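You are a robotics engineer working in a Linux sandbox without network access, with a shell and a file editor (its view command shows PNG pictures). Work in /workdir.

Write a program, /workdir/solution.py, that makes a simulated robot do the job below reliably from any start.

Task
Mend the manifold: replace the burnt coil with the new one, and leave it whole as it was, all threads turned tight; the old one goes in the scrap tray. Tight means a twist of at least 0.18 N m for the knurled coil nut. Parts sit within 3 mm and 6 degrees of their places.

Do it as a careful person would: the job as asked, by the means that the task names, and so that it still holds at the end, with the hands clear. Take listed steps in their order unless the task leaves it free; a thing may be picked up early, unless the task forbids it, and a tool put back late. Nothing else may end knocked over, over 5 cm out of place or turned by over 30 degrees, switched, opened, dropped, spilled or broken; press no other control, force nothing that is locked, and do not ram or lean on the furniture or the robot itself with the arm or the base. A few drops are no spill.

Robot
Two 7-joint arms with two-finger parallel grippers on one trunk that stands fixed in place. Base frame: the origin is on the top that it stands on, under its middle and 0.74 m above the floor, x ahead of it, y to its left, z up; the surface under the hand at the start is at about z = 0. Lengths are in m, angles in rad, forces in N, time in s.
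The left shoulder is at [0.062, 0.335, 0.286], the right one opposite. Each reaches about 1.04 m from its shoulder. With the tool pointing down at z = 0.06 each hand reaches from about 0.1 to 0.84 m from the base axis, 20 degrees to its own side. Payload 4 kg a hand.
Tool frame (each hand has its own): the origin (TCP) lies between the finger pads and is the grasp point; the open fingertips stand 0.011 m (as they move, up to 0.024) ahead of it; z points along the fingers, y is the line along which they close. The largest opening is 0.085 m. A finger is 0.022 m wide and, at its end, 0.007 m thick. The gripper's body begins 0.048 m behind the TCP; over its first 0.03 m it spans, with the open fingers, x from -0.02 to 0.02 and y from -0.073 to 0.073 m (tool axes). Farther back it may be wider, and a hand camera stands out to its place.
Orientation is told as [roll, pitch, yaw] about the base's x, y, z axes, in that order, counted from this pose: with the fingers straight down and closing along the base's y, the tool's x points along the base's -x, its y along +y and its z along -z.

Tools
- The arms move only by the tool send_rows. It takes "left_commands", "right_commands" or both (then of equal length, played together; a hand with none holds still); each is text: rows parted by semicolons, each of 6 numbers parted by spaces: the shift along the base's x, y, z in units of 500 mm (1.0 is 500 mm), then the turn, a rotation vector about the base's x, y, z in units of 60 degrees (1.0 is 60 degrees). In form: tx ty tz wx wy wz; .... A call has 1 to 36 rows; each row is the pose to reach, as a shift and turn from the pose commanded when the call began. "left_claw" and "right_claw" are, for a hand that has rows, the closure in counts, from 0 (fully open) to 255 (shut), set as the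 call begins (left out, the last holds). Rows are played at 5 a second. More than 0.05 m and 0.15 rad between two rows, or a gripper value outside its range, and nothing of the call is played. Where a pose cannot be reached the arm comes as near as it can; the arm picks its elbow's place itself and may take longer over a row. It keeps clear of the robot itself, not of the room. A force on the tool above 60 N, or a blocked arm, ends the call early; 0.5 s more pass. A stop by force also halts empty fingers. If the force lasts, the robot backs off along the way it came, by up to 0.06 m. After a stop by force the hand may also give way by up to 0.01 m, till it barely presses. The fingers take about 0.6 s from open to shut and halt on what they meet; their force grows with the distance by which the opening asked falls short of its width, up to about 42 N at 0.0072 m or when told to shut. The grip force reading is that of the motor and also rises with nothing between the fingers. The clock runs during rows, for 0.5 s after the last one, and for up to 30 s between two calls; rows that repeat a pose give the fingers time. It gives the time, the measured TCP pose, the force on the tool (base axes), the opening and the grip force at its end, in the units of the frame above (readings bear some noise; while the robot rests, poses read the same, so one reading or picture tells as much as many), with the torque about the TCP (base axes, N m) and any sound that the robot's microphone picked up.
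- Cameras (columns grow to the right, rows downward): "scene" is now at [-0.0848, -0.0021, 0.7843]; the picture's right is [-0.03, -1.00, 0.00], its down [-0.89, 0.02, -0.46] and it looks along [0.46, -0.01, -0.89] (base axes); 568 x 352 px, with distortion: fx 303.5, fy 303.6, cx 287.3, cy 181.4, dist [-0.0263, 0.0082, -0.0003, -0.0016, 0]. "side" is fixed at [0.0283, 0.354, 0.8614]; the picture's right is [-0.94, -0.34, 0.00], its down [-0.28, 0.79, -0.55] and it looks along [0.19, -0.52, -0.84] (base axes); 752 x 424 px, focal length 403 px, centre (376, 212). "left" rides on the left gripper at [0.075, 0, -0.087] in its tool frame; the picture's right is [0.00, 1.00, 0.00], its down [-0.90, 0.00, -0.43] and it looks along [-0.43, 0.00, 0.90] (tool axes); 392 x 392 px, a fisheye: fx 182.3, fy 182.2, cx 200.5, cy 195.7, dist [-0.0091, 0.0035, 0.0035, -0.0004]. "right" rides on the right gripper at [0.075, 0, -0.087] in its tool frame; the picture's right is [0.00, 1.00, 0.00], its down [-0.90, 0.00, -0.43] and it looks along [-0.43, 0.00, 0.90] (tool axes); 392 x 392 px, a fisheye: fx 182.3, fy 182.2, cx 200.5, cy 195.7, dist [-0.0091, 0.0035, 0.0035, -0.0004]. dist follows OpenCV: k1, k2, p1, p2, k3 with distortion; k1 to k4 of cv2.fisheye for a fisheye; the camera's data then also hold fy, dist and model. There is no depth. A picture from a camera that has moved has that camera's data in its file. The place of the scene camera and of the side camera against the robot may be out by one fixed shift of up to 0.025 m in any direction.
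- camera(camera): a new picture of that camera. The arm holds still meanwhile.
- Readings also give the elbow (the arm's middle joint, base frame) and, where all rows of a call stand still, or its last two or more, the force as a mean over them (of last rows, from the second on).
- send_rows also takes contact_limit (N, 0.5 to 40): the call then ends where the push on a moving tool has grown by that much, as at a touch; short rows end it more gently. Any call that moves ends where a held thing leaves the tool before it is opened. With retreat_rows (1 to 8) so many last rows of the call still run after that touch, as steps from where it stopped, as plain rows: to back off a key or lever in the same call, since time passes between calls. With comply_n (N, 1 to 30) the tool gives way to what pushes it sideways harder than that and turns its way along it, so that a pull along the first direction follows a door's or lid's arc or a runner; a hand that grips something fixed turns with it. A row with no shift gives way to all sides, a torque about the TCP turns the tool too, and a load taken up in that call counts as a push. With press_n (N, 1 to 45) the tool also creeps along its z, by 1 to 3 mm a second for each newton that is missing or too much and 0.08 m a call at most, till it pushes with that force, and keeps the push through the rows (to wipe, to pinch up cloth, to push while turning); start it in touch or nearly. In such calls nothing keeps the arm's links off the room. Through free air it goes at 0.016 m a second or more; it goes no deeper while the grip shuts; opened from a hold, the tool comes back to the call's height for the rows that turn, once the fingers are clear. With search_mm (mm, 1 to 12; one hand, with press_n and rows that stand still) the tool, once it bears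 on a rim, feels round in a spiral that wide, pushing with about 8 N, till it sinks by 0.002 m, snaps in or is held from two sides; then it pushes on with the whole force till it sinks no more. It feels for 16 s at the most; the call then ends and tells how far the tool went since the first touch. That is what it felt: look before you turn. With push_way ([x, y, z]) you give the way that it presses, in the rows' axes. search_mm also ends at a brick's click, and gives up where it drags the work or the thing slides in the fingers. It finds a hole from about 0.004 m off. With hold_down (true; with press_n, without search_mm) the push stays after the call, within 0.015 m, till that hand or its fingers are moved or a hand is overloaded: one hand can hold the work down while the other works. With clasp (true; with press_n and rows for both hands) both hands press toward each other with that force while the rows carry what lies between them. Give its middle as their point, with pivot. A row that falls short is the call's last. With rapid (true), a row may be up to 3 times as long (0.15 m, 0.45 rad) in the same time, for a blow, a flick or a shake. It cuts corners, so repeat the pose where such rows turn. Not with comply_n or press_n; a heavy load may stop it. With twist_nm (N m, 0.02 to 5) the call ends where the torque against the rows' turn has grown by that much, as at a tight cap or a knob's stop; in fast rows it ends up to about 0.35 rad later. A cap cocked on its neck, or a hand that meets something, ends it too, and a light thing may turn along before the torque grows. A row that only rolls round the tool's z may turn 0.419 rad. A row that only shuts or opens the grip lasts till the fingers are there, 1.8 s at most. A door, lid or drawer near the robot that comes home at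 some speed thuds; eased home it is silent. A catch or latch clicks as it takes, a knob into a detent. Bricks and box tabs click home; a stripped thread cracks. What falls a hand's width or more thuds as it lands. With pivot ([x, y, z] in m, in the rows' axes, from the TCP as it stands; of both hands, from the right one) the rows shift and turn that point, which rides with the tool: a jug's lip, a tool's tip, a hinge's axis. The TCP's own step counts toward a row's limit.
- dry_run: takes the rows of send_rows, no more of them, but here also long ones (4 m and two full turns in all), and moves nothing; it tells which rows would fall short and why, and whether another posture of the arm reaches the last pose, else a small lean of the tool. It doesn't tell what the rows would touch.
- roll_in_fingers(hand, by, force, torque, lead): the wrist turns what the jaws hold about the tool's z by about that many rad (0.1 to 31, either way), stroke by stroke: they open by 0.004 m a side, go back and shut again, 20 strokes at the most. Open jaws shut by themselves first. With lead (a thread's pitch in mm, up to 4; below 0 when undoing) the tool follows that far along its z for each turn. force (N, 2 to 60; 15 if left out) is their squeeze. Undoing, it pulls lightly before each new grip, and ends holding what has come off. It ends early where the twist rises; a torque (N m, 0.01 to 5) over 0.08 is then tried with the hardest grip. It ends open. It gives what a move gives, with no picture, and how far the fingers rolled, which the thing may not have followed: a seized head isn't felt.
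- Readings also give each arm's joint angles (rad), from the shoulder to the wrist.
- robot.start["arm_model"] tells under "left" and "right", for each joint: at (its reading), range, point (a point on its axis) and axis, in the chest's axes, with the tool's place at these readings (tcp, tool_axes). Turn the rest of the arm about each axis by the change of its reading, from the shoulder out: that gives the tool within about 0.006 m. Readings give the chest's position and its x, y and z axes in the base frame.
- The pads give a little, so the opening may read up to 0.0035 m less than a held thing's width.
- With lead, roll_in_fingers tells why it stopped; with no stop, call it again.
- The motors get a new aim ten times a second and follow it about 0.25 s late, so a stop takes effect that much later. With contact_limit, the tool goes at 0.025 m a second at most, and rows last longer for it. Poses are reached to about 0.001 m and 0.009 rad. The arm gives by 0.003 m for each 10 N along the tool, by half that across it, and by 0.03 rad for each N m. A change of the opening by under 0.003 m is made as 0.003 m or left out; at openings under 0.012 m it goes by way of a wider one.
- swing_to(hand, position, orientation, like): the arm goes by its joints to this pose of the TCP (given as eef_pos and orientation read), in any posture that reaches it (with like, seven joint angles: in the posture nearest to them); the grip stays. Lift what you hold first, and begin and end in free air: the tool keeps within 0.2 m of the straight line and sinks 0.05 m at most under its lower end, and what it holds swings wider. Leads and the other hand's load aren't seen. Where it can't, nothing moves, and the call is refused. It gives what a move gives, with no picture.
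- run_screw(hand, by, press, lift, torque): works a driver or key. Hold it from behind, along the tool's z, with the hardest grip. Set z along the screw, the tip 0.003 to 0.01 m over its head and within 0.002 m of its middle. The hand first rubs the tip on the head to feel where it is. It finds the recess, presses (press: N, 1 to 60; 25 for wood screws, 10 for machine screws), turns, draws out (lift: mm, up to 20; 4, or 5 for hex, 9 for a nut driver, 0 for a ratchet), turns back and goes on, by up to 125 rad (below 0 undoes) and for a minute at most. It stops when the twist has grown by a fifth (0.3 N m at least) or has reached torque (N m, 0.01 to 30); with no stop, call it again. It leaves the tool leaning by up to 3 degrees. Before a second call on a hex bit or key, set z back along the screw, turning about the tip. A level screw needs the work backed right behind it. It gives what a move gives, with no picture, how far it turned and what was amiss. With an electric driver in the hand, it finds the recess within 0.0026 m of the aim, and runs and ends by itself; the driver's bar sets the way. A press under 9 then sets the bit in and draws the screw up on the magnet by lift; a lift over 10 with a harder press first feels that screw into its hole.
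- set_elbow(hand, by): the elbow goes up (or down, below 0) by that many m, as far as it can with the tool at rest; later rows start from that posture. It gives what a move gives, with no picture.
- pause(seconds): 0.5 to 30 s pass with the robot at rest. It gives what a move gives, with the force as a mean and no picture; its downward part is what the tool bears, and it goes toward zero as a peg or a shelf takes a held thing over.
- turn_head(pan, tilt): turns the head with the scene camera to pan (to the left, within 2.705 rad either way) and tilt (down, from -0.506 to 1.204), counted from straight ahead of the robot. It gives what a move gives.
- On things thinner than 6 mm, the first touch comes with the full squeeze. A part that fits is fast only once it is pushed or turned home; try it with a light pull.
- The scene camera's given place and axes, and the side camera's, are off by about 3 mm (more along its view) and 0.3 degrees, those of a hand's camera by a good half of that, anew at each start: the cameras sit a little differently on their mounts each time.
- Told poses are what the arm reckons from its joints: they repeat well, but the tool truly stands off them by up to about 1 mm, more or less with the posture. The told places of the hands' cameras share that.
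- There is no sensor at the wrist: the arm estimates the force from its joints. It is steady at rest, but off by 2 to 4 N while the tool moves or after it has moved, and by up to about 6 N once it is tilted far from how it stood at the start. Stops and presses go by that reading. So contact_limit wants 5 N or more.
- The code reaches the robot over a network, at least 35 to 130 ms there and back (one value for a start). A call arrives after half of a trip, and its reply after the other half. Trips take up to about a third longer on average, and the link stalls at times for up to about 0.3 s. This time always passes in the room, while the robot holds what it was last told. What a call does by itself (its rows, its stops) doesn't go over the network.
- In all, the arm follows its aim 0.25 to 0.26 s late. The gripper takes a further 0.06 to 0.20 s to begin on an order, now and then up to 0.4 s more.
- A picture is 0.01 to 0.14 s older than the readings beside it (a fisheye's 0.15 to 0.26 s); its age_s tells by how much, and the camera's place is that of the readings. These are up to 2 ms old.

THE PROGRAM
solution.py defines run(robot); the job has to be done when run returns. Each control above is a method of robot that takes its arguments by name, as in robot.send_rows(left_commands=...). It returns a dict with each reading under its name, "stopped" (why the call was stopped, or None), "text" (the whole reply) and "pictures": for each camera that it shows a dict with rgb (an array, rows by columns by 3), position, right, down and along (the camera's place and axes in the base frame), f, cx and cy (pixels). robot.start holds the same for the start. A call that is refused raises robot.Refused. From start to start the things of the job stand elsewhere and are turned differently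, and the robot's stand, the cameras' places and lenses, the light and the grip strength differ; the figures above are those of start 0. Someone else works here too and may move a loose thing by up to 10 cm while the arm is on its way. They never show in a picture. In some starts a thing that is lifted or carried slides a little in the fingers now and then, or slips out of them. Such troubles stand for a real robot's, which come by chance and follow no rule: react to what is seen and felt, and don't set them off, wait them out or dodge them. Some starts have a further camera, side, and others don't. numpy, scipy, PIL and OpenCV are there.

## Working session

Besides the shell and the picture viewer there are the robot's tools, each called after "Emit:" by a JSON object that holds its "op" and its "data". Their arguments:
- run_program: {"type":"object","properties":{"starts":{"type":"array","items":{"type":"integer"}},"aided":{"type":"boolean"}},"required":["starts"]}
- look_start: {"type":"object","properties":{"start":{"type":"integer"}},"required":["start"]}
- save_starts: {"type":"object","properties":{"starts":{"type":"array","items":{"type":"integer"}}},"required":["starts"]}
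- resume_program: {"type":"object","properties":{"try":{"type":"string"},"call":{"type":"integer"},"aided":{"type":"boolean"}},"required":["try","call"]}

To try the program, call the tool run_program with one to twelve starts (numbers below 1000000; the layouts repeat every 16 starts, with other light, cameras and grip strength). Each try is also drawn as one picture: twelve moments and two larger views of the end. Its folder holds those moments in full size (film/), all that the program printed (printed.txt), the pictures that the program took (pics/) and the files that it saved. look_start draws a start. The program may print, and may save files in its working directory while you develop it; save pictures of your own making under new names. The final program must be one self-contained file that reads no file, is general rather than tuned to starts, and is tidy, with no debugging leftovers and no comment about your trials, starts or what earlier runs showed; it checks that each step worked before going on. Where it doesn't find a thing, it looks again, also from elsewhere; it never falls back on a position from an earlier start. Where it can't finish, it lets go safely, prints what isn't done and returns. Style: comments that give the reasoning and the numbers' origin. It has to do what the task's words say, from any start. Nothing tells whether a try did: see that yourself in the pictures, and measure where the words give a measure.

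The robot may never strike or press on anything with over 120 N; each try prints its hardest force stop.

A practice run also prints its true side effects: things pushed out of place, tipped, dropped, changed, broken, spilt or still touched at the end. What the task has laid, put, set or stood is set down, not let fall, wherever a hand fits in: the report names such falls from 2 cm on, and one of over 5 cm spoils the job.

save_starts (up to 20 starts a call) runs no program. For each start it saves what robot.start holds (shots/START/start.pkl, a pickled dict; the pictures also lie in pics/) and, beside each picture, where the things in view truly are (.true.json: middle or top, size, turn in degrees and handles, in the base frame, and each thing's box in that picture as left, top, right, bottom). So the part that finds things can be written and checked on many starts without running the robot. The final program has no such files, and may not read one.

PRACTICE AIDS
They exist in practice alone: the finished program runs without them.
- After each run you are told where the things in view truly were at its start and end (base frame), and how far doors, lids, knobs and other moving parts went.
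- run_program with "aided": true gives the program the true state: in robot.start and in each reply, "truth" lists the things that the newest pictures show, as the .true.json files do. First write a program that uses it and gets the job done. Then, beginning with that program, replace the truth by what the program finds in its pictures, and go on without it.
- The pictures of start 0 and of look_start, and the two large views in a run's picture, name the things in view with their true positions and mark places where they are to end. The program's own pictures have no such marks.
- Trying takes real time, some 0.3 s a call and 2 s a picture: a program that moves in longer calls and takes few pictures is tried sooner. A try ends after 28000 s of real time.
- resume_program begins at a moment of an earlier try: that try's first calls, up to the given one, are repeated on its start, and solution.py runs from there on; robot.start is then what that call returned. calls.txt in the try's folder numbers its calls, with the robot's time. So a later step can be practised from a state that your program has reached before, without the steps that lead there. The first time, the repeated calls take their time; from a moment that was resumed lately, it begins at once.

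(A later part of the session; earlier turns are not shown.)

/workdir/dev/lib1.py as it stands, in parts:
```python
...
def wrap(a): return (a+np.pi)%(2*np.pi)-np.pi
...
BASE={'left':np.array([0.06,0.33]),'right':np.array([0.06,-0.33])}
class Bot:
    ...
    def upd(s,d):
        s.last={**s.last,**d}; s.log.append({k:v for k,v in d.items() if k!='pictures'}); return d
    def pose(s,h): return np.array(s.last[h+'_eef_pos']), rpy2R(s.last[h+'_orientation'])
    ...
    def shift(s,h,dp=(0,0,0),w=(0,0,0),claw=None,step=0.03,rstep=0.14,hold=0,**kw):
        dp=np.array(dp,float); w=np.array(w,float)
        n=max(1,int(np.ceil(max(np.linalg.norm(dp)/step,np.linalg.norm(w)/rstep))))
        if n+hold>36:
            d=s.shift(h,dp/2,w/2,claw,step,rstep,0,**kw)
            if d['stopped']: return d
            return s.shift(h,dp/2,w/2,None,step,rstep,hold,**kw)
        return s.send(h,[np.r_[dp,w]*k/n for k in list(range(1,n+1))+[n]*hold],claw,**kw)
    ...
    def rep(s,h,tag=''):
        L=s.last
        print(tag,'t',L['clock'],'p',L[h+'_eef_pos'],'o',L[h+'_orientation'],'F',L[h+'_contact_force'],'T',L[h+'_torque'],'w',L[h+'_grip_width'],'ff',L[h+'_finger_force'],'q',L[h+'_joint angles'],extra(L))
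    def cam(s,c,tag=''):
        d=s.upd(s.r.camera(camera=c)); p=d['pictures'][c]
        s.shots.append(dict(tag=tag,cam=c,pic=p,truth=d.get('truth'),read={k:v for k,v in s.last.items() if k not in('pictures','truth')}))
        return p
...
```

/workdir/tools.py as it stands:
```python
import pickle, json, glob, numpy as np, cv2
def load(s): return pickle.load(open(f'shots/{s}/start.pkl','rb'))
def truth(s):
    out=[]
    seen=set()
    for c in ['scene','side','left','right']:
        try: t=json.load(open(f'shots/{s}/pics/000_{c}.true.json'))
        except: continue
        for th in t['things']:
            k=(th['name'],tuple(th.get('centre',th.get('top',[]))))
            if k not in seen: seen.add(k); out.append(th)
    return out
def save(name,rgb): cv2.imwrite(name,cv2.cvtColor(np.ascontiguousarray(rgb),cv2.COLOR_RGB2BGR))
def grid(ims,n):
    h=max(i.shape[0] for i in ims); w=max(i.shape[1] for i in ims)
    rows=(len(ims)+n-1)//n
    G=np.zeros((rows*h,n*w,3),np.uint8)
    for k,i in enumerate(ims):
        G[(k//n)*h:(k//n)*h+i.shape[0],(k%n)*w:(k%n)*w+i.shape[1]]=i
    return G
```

```bash
cd /workdir; python3 -c "
from tools import *
L=[16,17,18,19,20,25,32,41,48,57,100,101,102,103,104,105,106,107,108,109]
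for s in L:
    d=load(s)
    print(s,s%16,d['left_eef_pos'],d['head pan, tilt'],list(d['pictures']),[(t['name'][:5],t.get('centre'),t['yaw'],t.get('tilt')) for t in truth(s) if t['name'] in('manifold base','new coil')], d['pictures']['left']['f'],d['pictures']['left']['rgb'].shape,d['pictures']['scene']['rgb'].shape)
save('v/show.png',grid([load(s)['pictures']['scene']['rgb'] for s in L[:12]],3))
"
cat > dev/p11.py <<'EOF'
def run(robot):
    b=Bot(robot)
    def dry(h,pts):
        p,R=b.pose(h)
        rows=[np.r_[(np.array(q[:3])-p)/0.5,np.array([0,0,q[3]])/np.radians(60)] for q in pts]
        try:
            d=robot.dry_run(**{h+'_commands':'; '.join(' '.join('%.5f'%v for v in r) for r in rows)})
            print(h,pts,{k:v for k,v in d.items()})
        except robot.Refused as e: print('refused',e)
    dry('left',[(0.3,0,0.37,0),(0.21,-0.31,0.2,0.2),(0.21,-0.31,0.1,0.2)])
    dry('left',[(0.3,0,0.37,0),(0.064,-0.239,0.2,0.2),(0.064,-0.239,0.04,0.2)])
    dry('left',[(0.3,0,0.37,0),(0.21,-0.1,0.2,-1),(0.21,-0.1,0.2,-2),(0.21,-0.1,0.2,-3)])
    dry('left',[(0.3,0,0.37,0),(0.21,-0.1,0.2,4),(0.21,-0.1,0.2,6)])
    dry('right',[(0.3,-0.55,0.37,0),(0.097,-0.565,0.2,0),(0.097,-0.565,0.04,0)])
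    dry('right',[(0.3,-0.55,0.37,0),(0.21,-0.31,0.2,1),(0.21,-0.31,0.1,1)])
    print(robot.turn_head(pan=-0.3,tilt=1.2)['text']); b.cam('scene')
    print([m for m in dir(robot) if not m.startswith('_')])
EOF
cat dev/lib1.py dev/p11.py > solution.py
```

```text
16 0 [0.4587, -0.0104, 0.3699] [0.295, 1.185] ['scene', 'right', 'left', 'side'] [('manif', [0.248, -0.085, 0.052], -67.0, 0), ('new c', [0.092, 0.227, 0.022], 87.0, 18)] 182.3 (392, 392, 3) (352, 568, 3)
17 1 [0.443, 0.3152, 0.3195] [0.143, 1.201] ['scene', 'right', 'left', 'side'] [('manif', [0.164, 0.083, 0.052], -109.0, 0), ('new c', [0.232, 0.331, 0.026], -58.0, 0)] 182.3 (392, 392, 3) (352, 568, 3)
18 2 [0.3695, -0.07, 0.3743] [-0.887, 1.068] ['scene', 'right', 'left', 'side'] [('manif', [0.236, -0.311, 0.052], -70.0, 0), ('new c', [0.145, -0.11, 0.026], -29.0, 0)] 182.3 (392, 392, 3) (352, 568, 3)
19 3 [0.4058, 0.2154, 0.2754] [-0.031, 1.213] ['scene', 'right', 'left', 'side'] [('manif', [0.171, 0.043, 0.052], -74.0, 0), ('new c', [0.161, 0.298, 0.026], 95.0, 0)] 182.3 (392, 392, 3) (352, 568, 3)
20 4 [0.4907, 0.3895, 0.2996] [0.452, 1.201] ['scene', 'right', 'left', 'side'] [('manif', [0.266, 0.08, 0.052], -105.0, 0), ('new c', [0.178, 0.214, 0.02], 15.0, 24)] 182.3 (392, 392, 3) (352, 568, 3)
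25 9 [0.4532, -0.0798, 0.3008] [-1.124, 1.169] ['scene', 'right', 'left', 'side'] [('manif', [0.218, -0.352, 0.052], -80.0, 0), ('new c', [0.064, -0.239, 0.022], 106.0, 18)] 182.3 (392, 392, 3) (352, 568, 3)
32 0 [0.542, 0.0371, 0.2873] [0.15, 1.066] ['scene', 'right', 'left', 'side'] [('manif', [0.248, -0.085, 0.052], -67.0, 0), ('new c', [0.092, 0.227, 0.022], 87.0, 18)] 182.3 (392, 392, 3) (352, 568, 3)
41 9 [0.4585, -0.0328, 0.3752] [-1.206, 1.059] ['scene', 'right', 'left', 'side'] [('manif', [0.218, -0.352, 0.052], -80.0, 0), ('new c', [0.064, -0.239, 0.022], 106.0, 18)] 182.3 (392, 392, 3) (352, 568, 3)
48 0 [0.5432, -0.0194, 0.2803] [0.119, 1.201] ['scene', 'right', 'left', 'side'] [('manif', [0.248, -0.085, 0.052], -67.0, 0), ('new c', [0.092, 0.227, 0.022], 87.0, 18)] 182.3 (392, 392, 3) (352, 568, 3)
57 9 [0.4578, -0.0431, 0.3672] [-0.775, 1.19] ['scene', 'right', 'left', 'side'] [('manif', [0.218, -0.352, 0.052], -80.0, 0), ('new c', [0.064, -0.239, 0.022], 106.0, 18)] 182.3 (392, 392, 3) (352, 568, 3)
100 4 [0.3837, 0.2547, 0.3605] [-0.143, 1.11] ['scene', 'right', 'left', 'side'] [('manif', [0.266, 0.08, 0.052], -105.0, 0), ('new c', [0.178, 0.214, 0.02], 15.0, 24)] 182.3 (392, 392, 3) (352, 568, 3)
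101 5 [0.4124, 0.2027, 0.326] [0.213, 1.178] ['scene', 'right', 'left', 'side'] [('manif', [0.261, 0.071, 0.052], -113.0, 0), ('new c', [0.18, 0.276, 0.026], 130.0, 0)] 182.3 (392, 392, 3) (352, 568, 3)
102 6 [0.5393, 0.0664, 0.3076] [0.222, 1.201] ['scene', 'right', 'left', 'side'] [('manif', [0.265, -0.027, 0.052], -84.0, 0), ('new c', [0.238, 0.147, 0.018], -97.0, 0)] 182.3 (392, 392, 3) (352, 568, 3)
103 7 [0.4536, -0.0766, 0.3753] [-1.246, 1.166] ['scene', 'right', 'left', 'side'] [('manif', [0.228, -0.33, 0.052], -54.0, 0), ('new c', [0.139, -0.153, 0.026], -142.0, 0)] 182.3 (392, 392, 3) (352, 568, 3)
104 8 [0.4556, 0.0622, 0.3744] [-0.096, 1.159] ['scene', 'right', 'left', 'side'] [('manif', [0.218, -0.032, 0.052], -54.0, 0), ('new c', [0.176, 0.16, 0.026], 69.0, 0)] 182.3 (392, 392, 3) (352, 568, 3)
105 9 [0.4579, -0.0394, 0.3753] [-1.087, 1.187] ['scene', 'right', 'left', 'side'] [('manif', [0.218, -0.352, 0.052], -80.0, 0), ('new c', [0.064, -0.239, 0.022], 106.0, 18)] 182.3 (392, 392, 3) (352, 568, 3)
106 10 [0.5412, 0.0491, 0.3056] [-0.456, 1.201] ['scene', 'right', 'left', 'side'] [('manif', [0.2, -0.051, 0.052], -107.0, 0), ('new c', [0.099, 0.173, 0.026], 40.0, 0)] 182.3 (392, 392, 3) (352, 568, 3)
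107 11 [0.4433, 0.122, 0.3388] [0.131, 1.089] ['scene', 'right', 'left', 'side'] [('manif', [0.187, 0.021, 0.052], -116.0, 0), ('new c', [0.151, 0.242, 0.026], 99.0, 0)] 182.3 (392, 392, 3) (352, 568, 3)
108 12 [0.4577, -0.0461, 0.3754] [-0.578, 1.126] ['scene', 'right', 'left', 'side'] [('manif', [0.244, -0.34, 0.052], -86.0, 0), ('new c', [0.143, -0.079, 0.026], 140.0, 0)] 182.3 (392, 392, 3) (352, 568, 3)
109 13 [0.38, 0.2587, 0.342] [0.253, 1.101] ['scene', 'right', 'left', 'side'] [('manif', [0.263, 0.101, 0.052], -78.0, 0), ('new c', [0.145, 0.289, 0.026], 80.0, 0)] 182.3 (392, 392, 3) (352, 568, 3)
```

Emit:
{"op": "run_program", "data": {"starts": [9], "aided": true}}

```text
start 9: the program ran to its end; ended at 2 s after 8 calls; force stops 0; side effects: none; picture: runs/013_start9/film.png
truly, at the start (base frame, m): manifold base middle [0.218, -0.352, 0.052], turned -80.0 degrees; new coil middle [0.064, -0.239, 0.022], turned 106.0 degrees; blue coil middle [0.224, -0.394, 0.06], turned -80.0 degrees; knurled coil nut middle [0.211, -0.311, 0.084], turned -80.0 degrees; drain elbow middle [0.218, -0.31, 0.103], turned -80.0 degrees; knurled coil nut middle [0.226, -0.394, 0.084], turned -80.0 degrees; drain elbow middle [0.233, -0.392, 0.103], turned -80.0 degrees; burnt coil middle [0.209, -0.311, 0.06], turned -80.0 degrees; scrap top [0.097, -0.565, 0.004], turned -125.0 degrees; manifold leaflet middle [0.443, -0.481, 0.133], turned -92.0 degrees; display bezel middle [0.269, 0.105, 0.013], turned -90.0 degrees; scrap tray middle [0.097, -0.565, 0.015], turned -125.0 degrees; panel dial middle [0.229, 0.07, 0.017], turned -90.0 degrees; fascia middle [0.341, 0.2, 0.02], turned -90.0 degrees
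truly, at the end (base frame, m): manifold base middle [0.218, -0.352, 0.052], turned -80.0 degrees; new coil middle [0.064, -0.239, 0.022], turned 106.0 degrees; blue coil middle [0.224, -0.394, 0.06], turned -80.0 degrees; knurled coil nut middle [0.211, -0.311, 0.084], turned -80.0 degrees; drain elbow middle [0.218, -0.31, 0.103], turned -80.0 degrees; knurled coil nut middle [0.226, -0.394, 0.084], turned -80.0 degrees; drain elbow middle [0.233, -0.392, 0.103], turned -80.0 degrees; burnt coil middle [0.209, -0.311, 0.06], turned -80.0 degrees; scrap top [0.097, -0.565, 0.004], turned -125.0 degrees; manifold leaflet middle [0.443, -0.481, 0.133], turned -92.0 degrees; display bezel middle [0.269, 0.105, 0.013], turned -90.0 degrees; scrap tray middle [0.097, -0.565, 0.015], turned -125.0 degrees; panel dial middle [0.229, 0.07, 0.017], turned -90.0 degrees; fascia middle [0.341, 0.2, 0.02], turned -90.0 degrees
106.0, 'tilt': 18, 'foot_top_z': [0.0, 0.043]}, {'name': 'blue coil', 'centre': [0.224, -0.394, 0.06], 'size': [0.033, 0.038, 0.035], 'yaw': -80.0, 'tilt': 0, 'foot_top_z': [0.042, 0.077]}, {'name': 'knurled coil nut', 'centre': [0.211, -0.311, 0.084], 'size': [0.026, 0.026, 0.013], 'yaw': -80.0, 'tilt': 0, 'foot_top_z': [0.077, 0.09]}, {'name': 'drain elbow', 'centre': [0.218, -0.31, 0.103], 'size': [0.016, 0.03, 0.02], 'yaw': -80.0, 'tilt': 0, 'foot_top_z': [0.093, 0.113]}, {'name': 'knurled coil nut', 'centre': [0.226, -0.394, 0.084], 'size': [0.026, 0.026, 0.013], 'yaw': -80.0, 'tilt': 0, 'foot_top_z': [0.077, 0.09]}, {'name': 'drain elbow', 'centre': [0.233, -0.392, 0.103], 'size': [0.016, 0.03, 0.02], 'yaw': -80.0, 'tilt': 0, 'foot_top_z': [0.093, 0.113]}, {'name': 'burnt coil', 'centre': [0.209, -0.311, 0.06], 'size': [0.033, 0.038, 0.035], 'yaw': -80.0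, 'tilt': 0, 'foot_top_z': [0.042, 0.077]}, {'name': 'scrap', 'top': [0.097, -0.565, 0.004], 'size': [0.124, 0.104], 'yaw': -125.0}, {'name': 'manifold leaflet', 'centre': [0.443, -0.481, 0.133], 'size': [0.42, 0.193, 0.265], 'yaw': -92.0, 'tilt': 0, 'foot_top_z': [0.0, 0.265]}, {'name': 'display bezel', 'centre': [0.269, 0.105, 0.013], 'size': [0.062, 0.022, 0.011], 'yaw': -90.0, 'tilt': 0, 'foot_top_z': [0.008, 0.019]}, {'name': 'scrap tray', 'centre': [0.097, -0.565, 0.015], 'size': [0.13, 0.11, 0.03], 'yaw': -125.0, 'tilt': 0, 'foot_top_z': [0.0, 0.03]}, {'name': 'panel dial', 'centre': [0.229, 0.07, 0.017], 'size': [0.028, 0.028, 0.017], 'yaw': -90.0, 'tilt': 0, 'foot_top_z': [0.008, 0.025]}, {'name': 'fascia', 'centre': [0.341, 0.2, 0.02], 'size': [0.204, 0.056, 0.024], 'yaw': -90.0, 'tilt': 0, 'foot_top_z': [0.008, 0.032]}], 'pictures': {}}
clock: 2.0
left_eef_pos: [0.4553, -0.0581, 0.3699]
left_orientation: [-0.002, 0.002, 0.0]
left_contact_force: [0.0, 0.0, 0.0]
left_torque: [0.0, 0.01, 0.0]
left_grip_width: 0.0851
left_finger_force: 0.1
left_joint angles: [0.815, 0.616, 0.106, 0.796, -0.065, 1.733, 2.402]
left_elbow: [0.231, 0.1561, 0.6292]
right_eef_pos: [0.325, -0.4986, 0.3751]
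right_orientation: [0.0, 0.002, 0.0]
right_contact_force: [0.2, 0.1, 0.1]
right_torque: [0.01, 0.05, 0.03]
right_grip_width: 0.0851
right_finger_force: 0.1
right_joint angles: [-0.555, 0.002, 0.014, 1.639, 0.002, 1.503, -2.573]
right_elbow: [0.058, -0.335, 0.7069]
chest position: [-0.0, 0.0001, 0.2858]
chest axes: [[1.0, 0.0, 0.0], [0.0, 1.0, 0.0], [0.0, 0.0, 1.0]]
head pan, tilt: [-0.3, 1.199]
['Refused', 'start']
```

```bash
cd /workdir; cat runs/012_start9/printed.txt | head -12
```

```text
cat: runs/012_start9/printed.txt: No such file or directory
```

View /workdir/v/show.png

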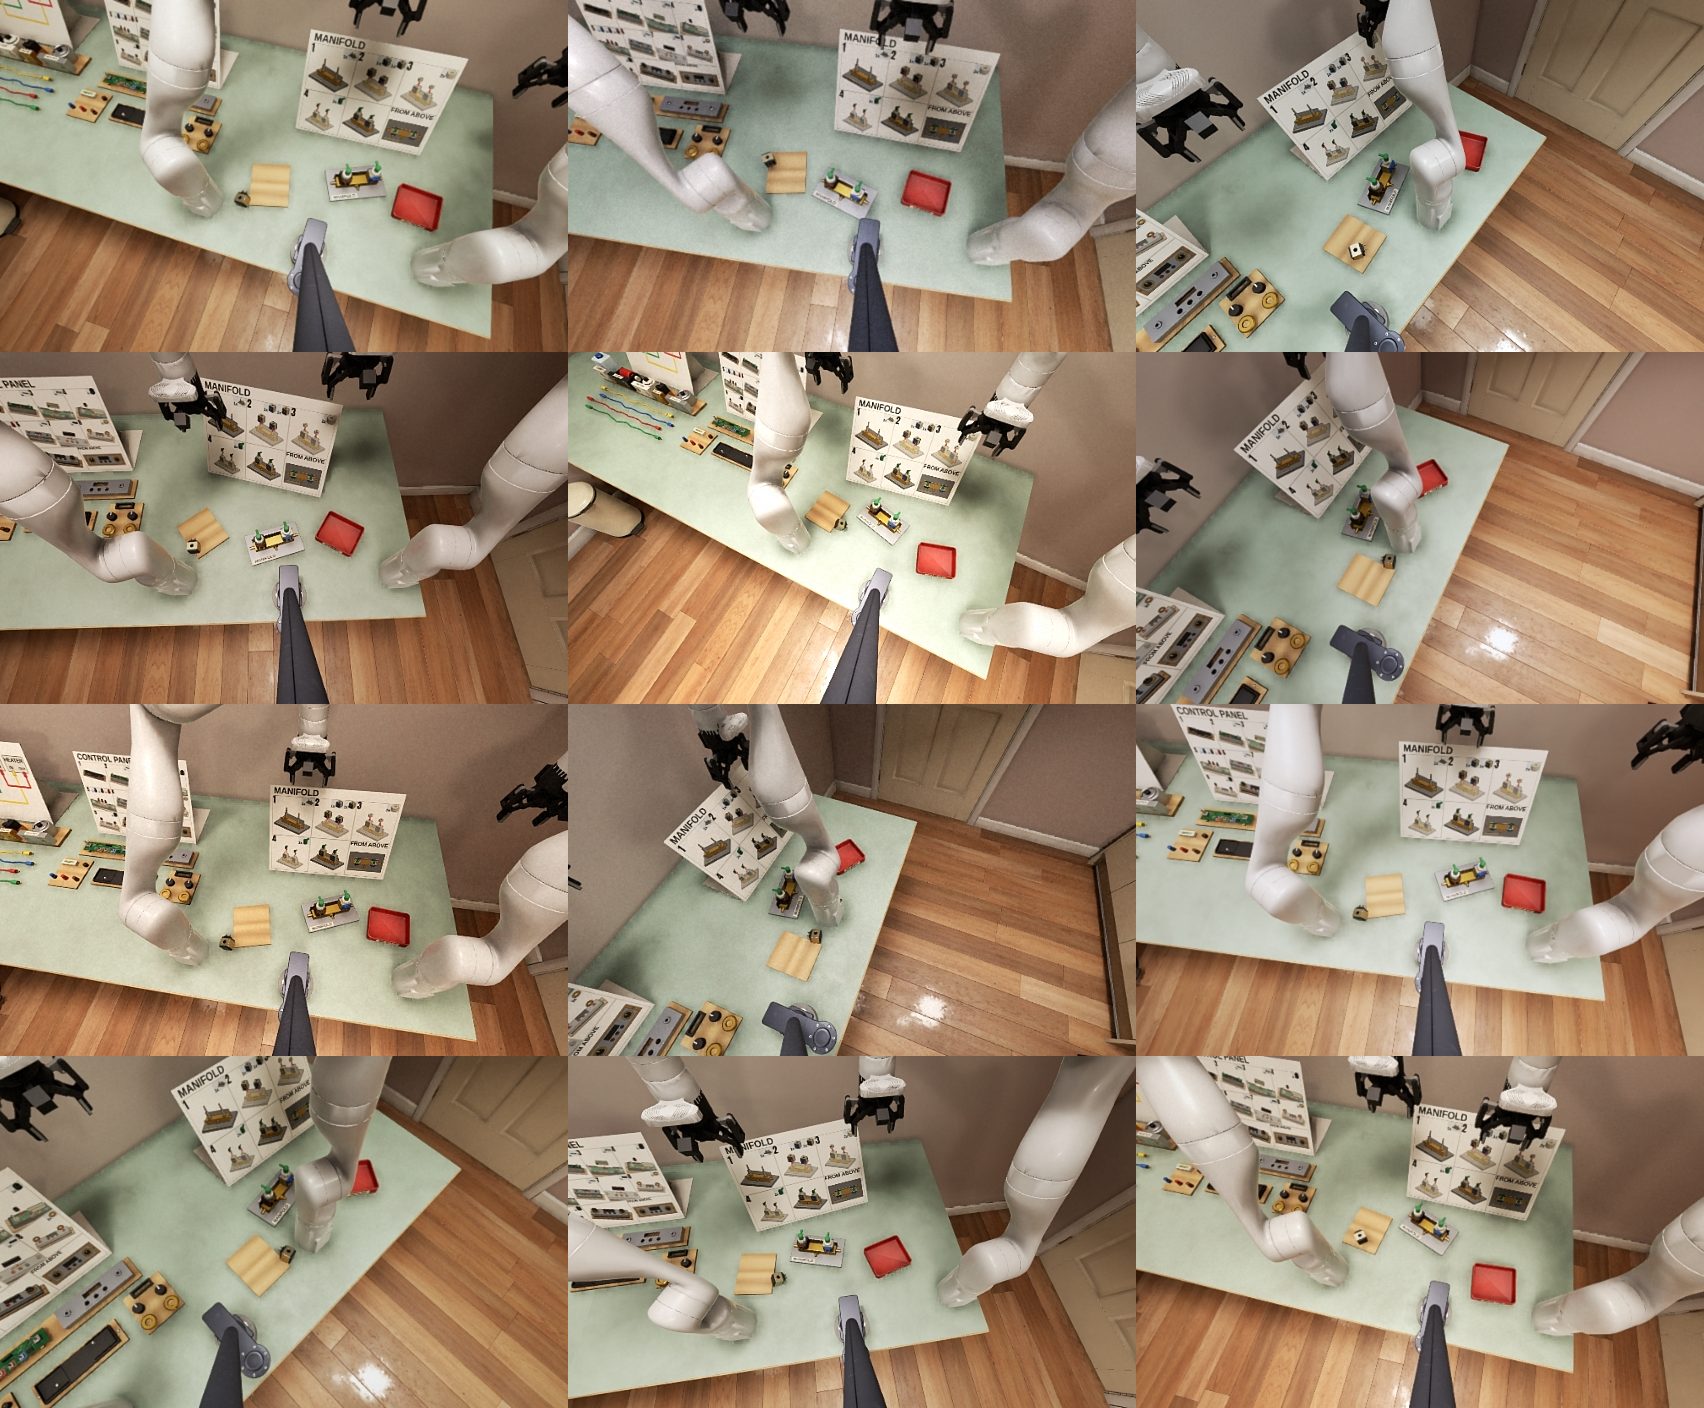

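```bash
cd /workdir; head -6 runs/013_start9/printed.txt | sed -e "s/, 'truth'.*//" | cut -c1-900
```

```text
left [(0.3, 0, 0.37, 0), (0.21, -0.31, 0.2, 0.2), (0.21, -0.31, 0.1, 0.2)] {'stopped': None, 'text': 'left hand would fall short: row 2, 3 (row 2: the arm would meet the other arm; short by 0.019 m and 0.017 rad; no clear posture reaches the last pose from here; it does with the tool turned by [-0.227, 0.14, 0.0] rad about the base axes)', 'left hand would fall short': 'row 2, 3 (row 2: the arm would meet the other arm; short by 0.019 m and 0.017 rad; no clear posture reaches the last pose from here; it does with the tool turned by [-0.227, 0.14, 0.0] rad about the base axes)'
left [(0.3, 0, 0.37, 0), (0.064, -0.239, 0.2, 0.2), (0.064, -0.239, 0.04, 0.2)] {'stopped': None, 'text': 'left hand would fall short: row 2, 3 (row 2: the arm would meet the other arm; short by 0.059 m and 0.017 rad; no clear posture reaches the last pose from here)', 'left hand would fall short': 'row 2, 3 (row 2: the arm would meet the other arm; short by 0.059 m and 0.017 rad; no clear posture reaches the last pose from here)'
left [(0.3, 0, 0.37, 0), (0.21, -0.1, 0.2, -1), (0.21, -0.1, 0.2, -2), (0.21, -0.1, 0.2, -3)] {'stopped': None, 'text': 'left hand would fall short: row 4 (row 4: joint 6, 7 at its end (1 is at the shoulder); short by 0.002 m and 0.733 rad; another posture of the arm reaches the last pose)', 'left hand would fall short': 'row 4 (row 4: joint 6, 7 at its end (1 is at the shoulder); short by 0.002 m and 0.733 rad; another posture of the arm reaches the last pose)'
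left [(0.3, 0, 0.37, 0), (0.21, -0.1, 0.2, 4), (0.21, -0.1, 0.2, 6)] {'stopped': None, 'text': "left hand would fall short: row 3 (row 3: the arm would meet the robot's body; short by 0.0 m and 0.314 rad; another posture of the arm reaches the last pose)", 'left hand would fall short': "row 3 (row 3: the arm would meet the robot's body; short by 0.0 m and 0.314 rad; another posture of the arm reaches the last pose)"
right [(0.3, -0.55, 0.37, 0), (0.097, -0.565, 0.2, 0), (0.097, -0.565, 0.04, 0)] {'stopped': None, 'text': 'every row is in reach', 'every row is in reach': ''
right [(0.3, -0.55, 0.37, 0), (0.21, -0.31, 0.2, 1), (0.21, -0.31, 0.1, 1)] {'stopped': None, 'text': 'right hand would fall short: row 3 (row 3: joint 4 at its end (1 is at the shoulder); short by 0.059 m and 0.0 rad; no clear posture reaches the last pose from here; it does with the tool turned by [-0.227, 0.14, 0.0] rad about the base axes)', 'right hand would fall short': 'row 3 (row 3: joint 4 at its end (1 is at the shoulder); short by 0.059 m and 0.0 rad; no clear posture reaches the last pose from here; it does with the tool turned by [-0.227, 0.14, 0.0] rad about the base axes)'
```

```bash
cd /workdir; python3 -c "
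from tools import *
import os
for s in sorted(int(x) for x in os.listdir('shots')):
    d=load(s); print(s,d['left_joint angles'],d['right_joint angles'])
L=[]
for s in range(16):
    T=truth(s); g=lambda n:[t for t in T if t['name']==n][0]
    m=g('manifold base'); y=np.radians(m['yaw']); st=np.array(m['centre'][:2])-0.042*np.array([np.cos(y),np.sin(y)])
    L.append((st.round(3).tolist(),m['yaw'],g('new coil')['centre'][:2],g('new coil')['yaw'],g('scrap tray')['centre'][:2]))
open('dev/lay.py','w').write('LAY=%r\n'%L)
"
cat > dev/p12.py <<'EOF'
import re
def run(robot):
    b=Bot(robot)
    def polar(h,p): d=np.array(p[:2])-BASE[h]; return np.hypot(*d),np.arctan2(d[1],d[0])
    def like(h,az,r,z,rel):
        a,c=0.4208,0.3143; dz=z+0.3095-0.286; D=np.hypot(r,dz)
        q4=np.arccos((D*D-a*a-c*c)/(2*a*c)); q2=np.arctan2(r,dz)-np.arctan2(c*np.sin(q4),a+c*np.cos(q4))
        return [-az,q2,0,q4,0,np.pi-q2-q4,np.pi-rel] if h=='left' else [az,q2,0,q4,0,np.pi-q2-q4,rel-np.pi]
    def swing(h,az,r,z,rel):
        p=[*(BASE[h]+r*np.array([np.cos(az),np.sin(az)])),z]
        d=b.upd(robot.swing_to(hand=h,position=[float(x) for x in p],orientation=[0,0,float(wrap(az+rel))],like=[float(x) for x in like(h,az,r,z,rel)])); b.cmd[h]=None
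        b.rep(h,'swing'); print(np.round(like(h,az,r,z,rel),2))
    def dry(h,pts,yaw0):
        p,R=b.pose(h)
        rows=[np.r_[(np.array(q[:3])-p)/0.5,np.array([0,0,q[3]-yaw0])/np.radians(60)] for q in pts]
        try:
            d=robot.dry_run(**{h+'_commands':'; '.join(' '.join('%.5f'%v for v in r) for r in rows)})
            return d['text']
        except robot.Refused as e: return 'refused '+str(e)
    for h in BASE: b.shift(h,[0,0,0.42-b.pose(h)[0][2]])
    for h,o,sg in (('left','right',1),('right','left',-1)):
        swing(o,-sg*1.7,0.5,0.4,np.pi)
        swing(h,-sg*0.9,0.42,0.4,np.pi); y0=-sg*0.9+np.pi
        for k,(st,my,nc,ny,ty) in enumerate(LAY):
            r,az=polar(h,st)
            if r<0.2: continue
            psi=np.radians(my+90)
            out=[]
            for z in (0.083,0.2):
              s=''
              for rel in np.arange(0,6.3,np.pi/8):
                t=dry(h,[(*st,0.3,az+rel),(*st,z,az+rel)],y0)
                s+='.' if 'every' in t else 'O' if 'other arm' in t else 'B' if 'body' in t else 'J' if 'joint' in t else '?'
              out.append(s)
            print(h,k,st,'r %.2f az %.2f'%(r,az),'rel idx %.1f %.1f'%((psi-az)%(2*np.pi)/(np.pi/8),(psi+np.pi-az)%(2*np.pi)/(np.pi/8)),*out)
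EOF
cat dev/lib1.py dev/lay.py dev/p12.py > solution.py
```

```text
0 [0.449, 0.674, -0.269, 0.876, 0.168, 1.609, 2.487] [0.473, 0.367, 1.014, 1.663, -0.325, 1.293, -2.541]
1 [0.37, 0.429, 0.801, 1.361, -0.305, 1.475, -2.73] [0.782, 0.319, -0.002, 1.253, 0.0, 1.569, 2.36]
2 [0.799, 0.627, 0.063, 0.757, -0.038, 1.758, 2.384] [-0.161, 0.368, 0.546, 1.55, -0.197, 1.278, -2.407]
3 [-0.749, 0.529, -1.347, 1.541, 0.517, 1.484, 2.529] [0.04, 0.401, -0.654, 1.541, 0.25, 1.285, 2.416]
4 [-0.202, 0.129, -0.56, 1.58, 0.07, 1.452, 2.779] [0.157, 0.424, -0.56, 1.487, 0.229, 1.295, 2.403]
5 [-0.684, 0.398, -1.15, 1.443, 0.361, 1.531, 2.691] [0.007, 0.37, -0.644, 1.571, 0.229, 1.278, 2.456]
6 [0.169, 0.414, -0.522, 1.51, 0.209, 1.274, 2.426] [0.705, 0.403, 1.243, 1.59, -0.384, 1.428, -2.573]
7 [0.789, 0.592, 0.093, 0.82, -0.056, 1.733, 2.419] [-0.051, 0.138, 0.593, 1.6, -0.079, 1.428, -2.491]
8 [0.206, 0.428, -0.497, 1.496, 0.209, 1.271, 2.414] [-0.908, 0.67, -1.616, 1.634, 0.665, 1.55, 2.407]
9 [0.815, 0.616, 0.106, 0.796, -0.065, 1.733, 2.402] [-0.555, 0.002, 0.014, 1.639, 0.002, 1.503, -2.573]
10 [0.571, 0.494, -0.187, 0.997, 0.089, 1.658, 2.416] [0.405, 0.288, 1.007, 1.728, -0.255, 1.267, -2.48]
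11 [0.145, 0.305, -0.417, 1.536, 0.126, 1.326, 2.566] [-0.625, 0.344, -1.3, 1.529, 0.332, 1.517, 2.466]
12 [0.6, 0.831, -0.269, 0.642, 0.197, 1.682, 2.381] [0.017, 0.384, 0.778, 1.311, -0.267, 1.552, -2.414]
13 [-0.89, 0.639, -1.504, 1.7, 0.642, 1.428, 2.435] [0.583, 0.284, -0.188, 1.564, 0.058, 1.297, 2.363]
14 [0.798, 0.623, 0.061, 0.764, -0.037, 1.756, 2.386] [0.468, 0.291, 1.101, 1.546, -0.26, 1.463, -2.496]
15 [0.422, 0.668, -0.311, 0.888, 0.192, 1.609, 2.48] [1.972, -0.656, 1.314, 1.684, 0.635, 1.635, 2.466]
16 [0.604, 0.539, -0.211, 0.941, 0.108, 1.672, 2.372] [0.452, 0.372, 0.949, 1.646, -0.314, 1.286, -2.587]
17 [-0.874, 0.564, -1.484, 1.587, 0.564, 1.508, 2.508] [0.784, 0.309, 0.016, 1.269, -0.005, 1.564, 2.372]
18 [0.902, 0.475, -0.012, 1.019, 0.005, 1.648, 2.229] [-0.325, 0.454, 0.401, 1.429, -0.18, 1.293, -2.405]
19 [-0.278, 0.243, -0.735, 1.756, 0.175, 1.21, 2.637] [-0.122, 0.321, -0.77, 1.459, 0.222, 1.45, 2.492]
20 [0.62, 0.489, 1.196, 1.531, -0.456, 1.435, -2.545] [0.204, 0.422, -0.532, 1.403, 0.215, 1.372, 2.402]
25 [0.726, 0.654, -0.171, 0.956, 0.103, 1.536, 2.274] [-0.168, 0.234, 0.531, 1.475, -0.119, 1.464, -2.443]
32 [0.367, 0.67, -0.384, 1.009, 0.236, 1.501, 2.452] [0.003, 0.326, 0.675, 1.497, -0.206, 1.389, -2.459]
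41 [0.756, 0.571, 0.044, 0.857, -0.024, 1.714, 2.421] [-0.035, 0.194, 0.597, 1.606, -0.11, 1.374, -2.496]
48 [0.539, 0.747, -0.215, 0.855, 0.145, 1.55, 2.44] [0.424, 0.246, 0.993, 1.513, -0.206, 1.491, -2.569]
57 [0.803, 0.586, 0.12, 0.855, -0.068, 1.702, 2.429] [-0.351, 0.021, 0.187, 1.66, -0.003, 1.463, -2.602]
100 [2.138, -0.497, 1.332, 1.669, 0.485, 1.595, 2.316] [0.145, 0.347, -0.511, 1.396, 0.169, 1.442, 2.489]
101 [-0.574, 0.447, -1.36, 1.593, 0.438, 1.459, 2.325] [0.501, 0.23, -0.241, 1.52, 0.058, 1.396, 2.396]
102 [0.246, 0.644, -0.545, 1.03, 0.316, 1.541, 2.435] [-0.707, 0.609, -1.424, 1.518, 0.602, 1.529, 2.424]
103 [0.838, 0.66, 0.106, 0.698, -0.066, 1.785, 2.374] [-0.408, 0.475, 0.396, 1.4, -0.183, 1.306, -2.33]
104 [0.422, 0.419, -0.291, 1.129, 0.117, 1.611, 2.457] [0.674, 0.461, 1.213, 1.566, -0.435, 1.417, -2.569]
105 [0.768, 0.585, 0.051, 0.833, -0.028, 1.726, 2.41] [0.667, 0.298, 1.33, 1.522, -0.288, 1.545, -2.48]
106 [0.354, 0.644, -0.374, 0.991, 0.22, 1.538, 2.478] [0.389, 0.288, 0.997, 1.475, -0.243, 1.508, -2.539]
107 [0.171, 0.339, -0.469, 1.386, 0.152, 1.454, 2.506] [-0.545, 0.581, -1.243, 1.485, 0.55, 1.466, 2.438]
108 [0.777, 0.597, 0.054, 0.81, -0.031, 1.735, 2.403] [0.545, 0.246, 1.138, 1.566, -0.223, 1.473, -2.538]
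109 [-0.89, 0.555, -1.752, 1.676, 0.546, 1.576, 2.251] [0.291, 0.4, -0.398, 1.388, 0.155, 1.382, 2.454]Traceback (most recent call last):
  File "<string>", line 10, in <module>
    L.append((st.round(3).tolist(),m['yaw'],g('new coil')['centre'][:2],g('new coil')['yaw'],g('scrap tray')['centre'][:2]))
                                                                                             ~^^^^^^^^^^^^^^
  File "<string>", line 8, in <lambda>
    T=truth(s); g=lambda n:[t for t in T if t['name']==n][0]
                           ~~~~~~~~~~~~~~~~~~~~~~~~~~~~~~^^^
IndexError: list index out of range
cat: dev/lay.py: No such file or directory
```

Emit:
{"op": "run_program", "data": {"starts": [9], "aided": true}}

```text
start 9: the program crashed; ended at 18 s after 4 calls; force stops 0; side effects: none; picture: runs/014_start9/film.png
truly, at the start (base frame, m): manifold base middle [0.218, -0.352, 0.052], turned -80.0 degrees; new coil middle [0.064, -0.239, 0.022], turned 106.0 degrees; blue coil middle [0.224, -0.394, 0.06], turned -80.0 degrees; knurled coil nut middle [0.211, -0.311, 0.084], turned -80.0 degrees; drain elbow middle [0.218, -0.31, 0.103], turned -80.0 degrees; knurled coil nut middle [0.226, -0.394, 0.084], turned -80.0 degrees; drain elbow middle [0.233, -0.392, 0.103], turned -80.0 degrees; burnt coil middle [0.209, -0.311, 0.06], turned -80.0 degrees; scrap top [0.097, -0.565, 0.004], turned -125.0 degrees; manifold leaflet middle [0.443, -0.481, 0.133], turned -92.0 degrees; display bezel middle [0.269, 0.105, 0.013], turned -90.0 degrees; scrap tray middle [0.097, -0.565, 0.015], turned -125.0 degrees; panel dial middle [0.229, 0.07, 0.017], turned -90.0 degrees; fascia middle [0.341, 0.2, 0.02], turned -90.0 degrees
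truly, at the end (base frame, m): manifold base middle [0.218, -0.352, 0.052], turned -80.0 degrees; new coil middle [0.064, -0.239, 0.022], turned 106.0 degrees; blue coil middle [0.224, -0.394, 0.06], turned -80.0 degrees; knurled coil nut middle [0.211, -0.311, 0.084], turned -80.0 degrees; drain elbow middle [0.218, -0.31, 0.103], turned -80.0 degrees; knurled coil nut middle [0.226, -0.394, 0.084], turned -80.0 degrees; drain elbow middle [0.233, -0.392, 0.103], turned -80.0 degrees; burnt coil middle [0.209, -0.311, 0.06], turned -80.0 degrees; scrap top [0.097, -0.565, 0.004], turned -125.0 degrees; panel dial middle [0.229, 0.07, 0.017], turned -90.0 degrees; display bezel middle [0.269, 0.105, 0.013], turned -90.0 degrees; trim ring middle [0.181, 0.07, 0.018], turned -90.0 degrees; panel dial middle [0.229, 0.14, 0.017], turned -90.0 degrees; panel dial rack middle [0.221, 0.105, 0.009], turned -90.0 degrees; fascia middle [0.341, 0.2, 0.02], turned -90.0 degrees; trim ring middle [0.181, 0.14, 0.018], turned -90.0 degrees
swing t 10.1 p [-0.0041, -0.826, 0.3994] o [0.002, -0.002, 1.438] F [-0.5, 0.9, 0.6] T [-0.06, -0.09, 0.04] w 0.0851 ff 0.1 q [-1.67, 0.468, 0.061, 0.951, -0.026, 1.726, 0.017] 
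[-1.7   0.47  0.    0.95  0.    1.72  0.  ]
swing t 17.7 p [0.3211, 0.0006, 0.4005] o [0.001, -0.002, 2.241] F [-0.4, -0.2, 0.3] T [0.07, 0.04, 0.17] w 0.0851 ff 0.1 q [0.911, 0.257, 0.021, 1.26, -0.007, 1.627, 0.01] 
[0.9  0.25 0.   1.26 0.   1.62 0.  ]
Traceback (most recent call last):
  File "solution.py", line 86, in run
    for k,(st,my,nc,ny,ty) in enumerate(LAY):
                                        ^^^
NameError: name 'LAY' is not defined
```

```bash
cd /workdir; cat $(ls -d runs/* | tail -1)/printed.txt
```

```text
swing t 10.1 p [-0.0041, -0.826, 0.3994] o [0.002, -0.002, 1.438] F [-0.5, 0.9, 0.6] T [-0.06, -0.09, 0.04] w 0.0851 ff 0.1 q [-1.67, 0.468, 0.061, 0.951, -0.026, 1.726, 0.017] 
[-1.7   0.47  0.    0.95  0.    1.72  0.  ]
swing t 17.7 p [0.3211, 0.0006, 0.4005] o [0.001, -0.002, 2.241] F [-0.4, -0.2, 0.3] T [0.07, 0.04, 0.17] w 0.0851 ff 0.1 q [0.911, 0.257, 0.021, 1.26, -0.007, 1.627, 0.01] 
[0.9  0.25 0.   1.26 0.   1.62 0.  ]
Traceback (most recent call last):
  File "solution.py", line 86, in run
    for k,(st,my,nc,ny,ty) in enumerate(LAY):
                                        ^^^
NameError: name 'LAY' is not defined
```

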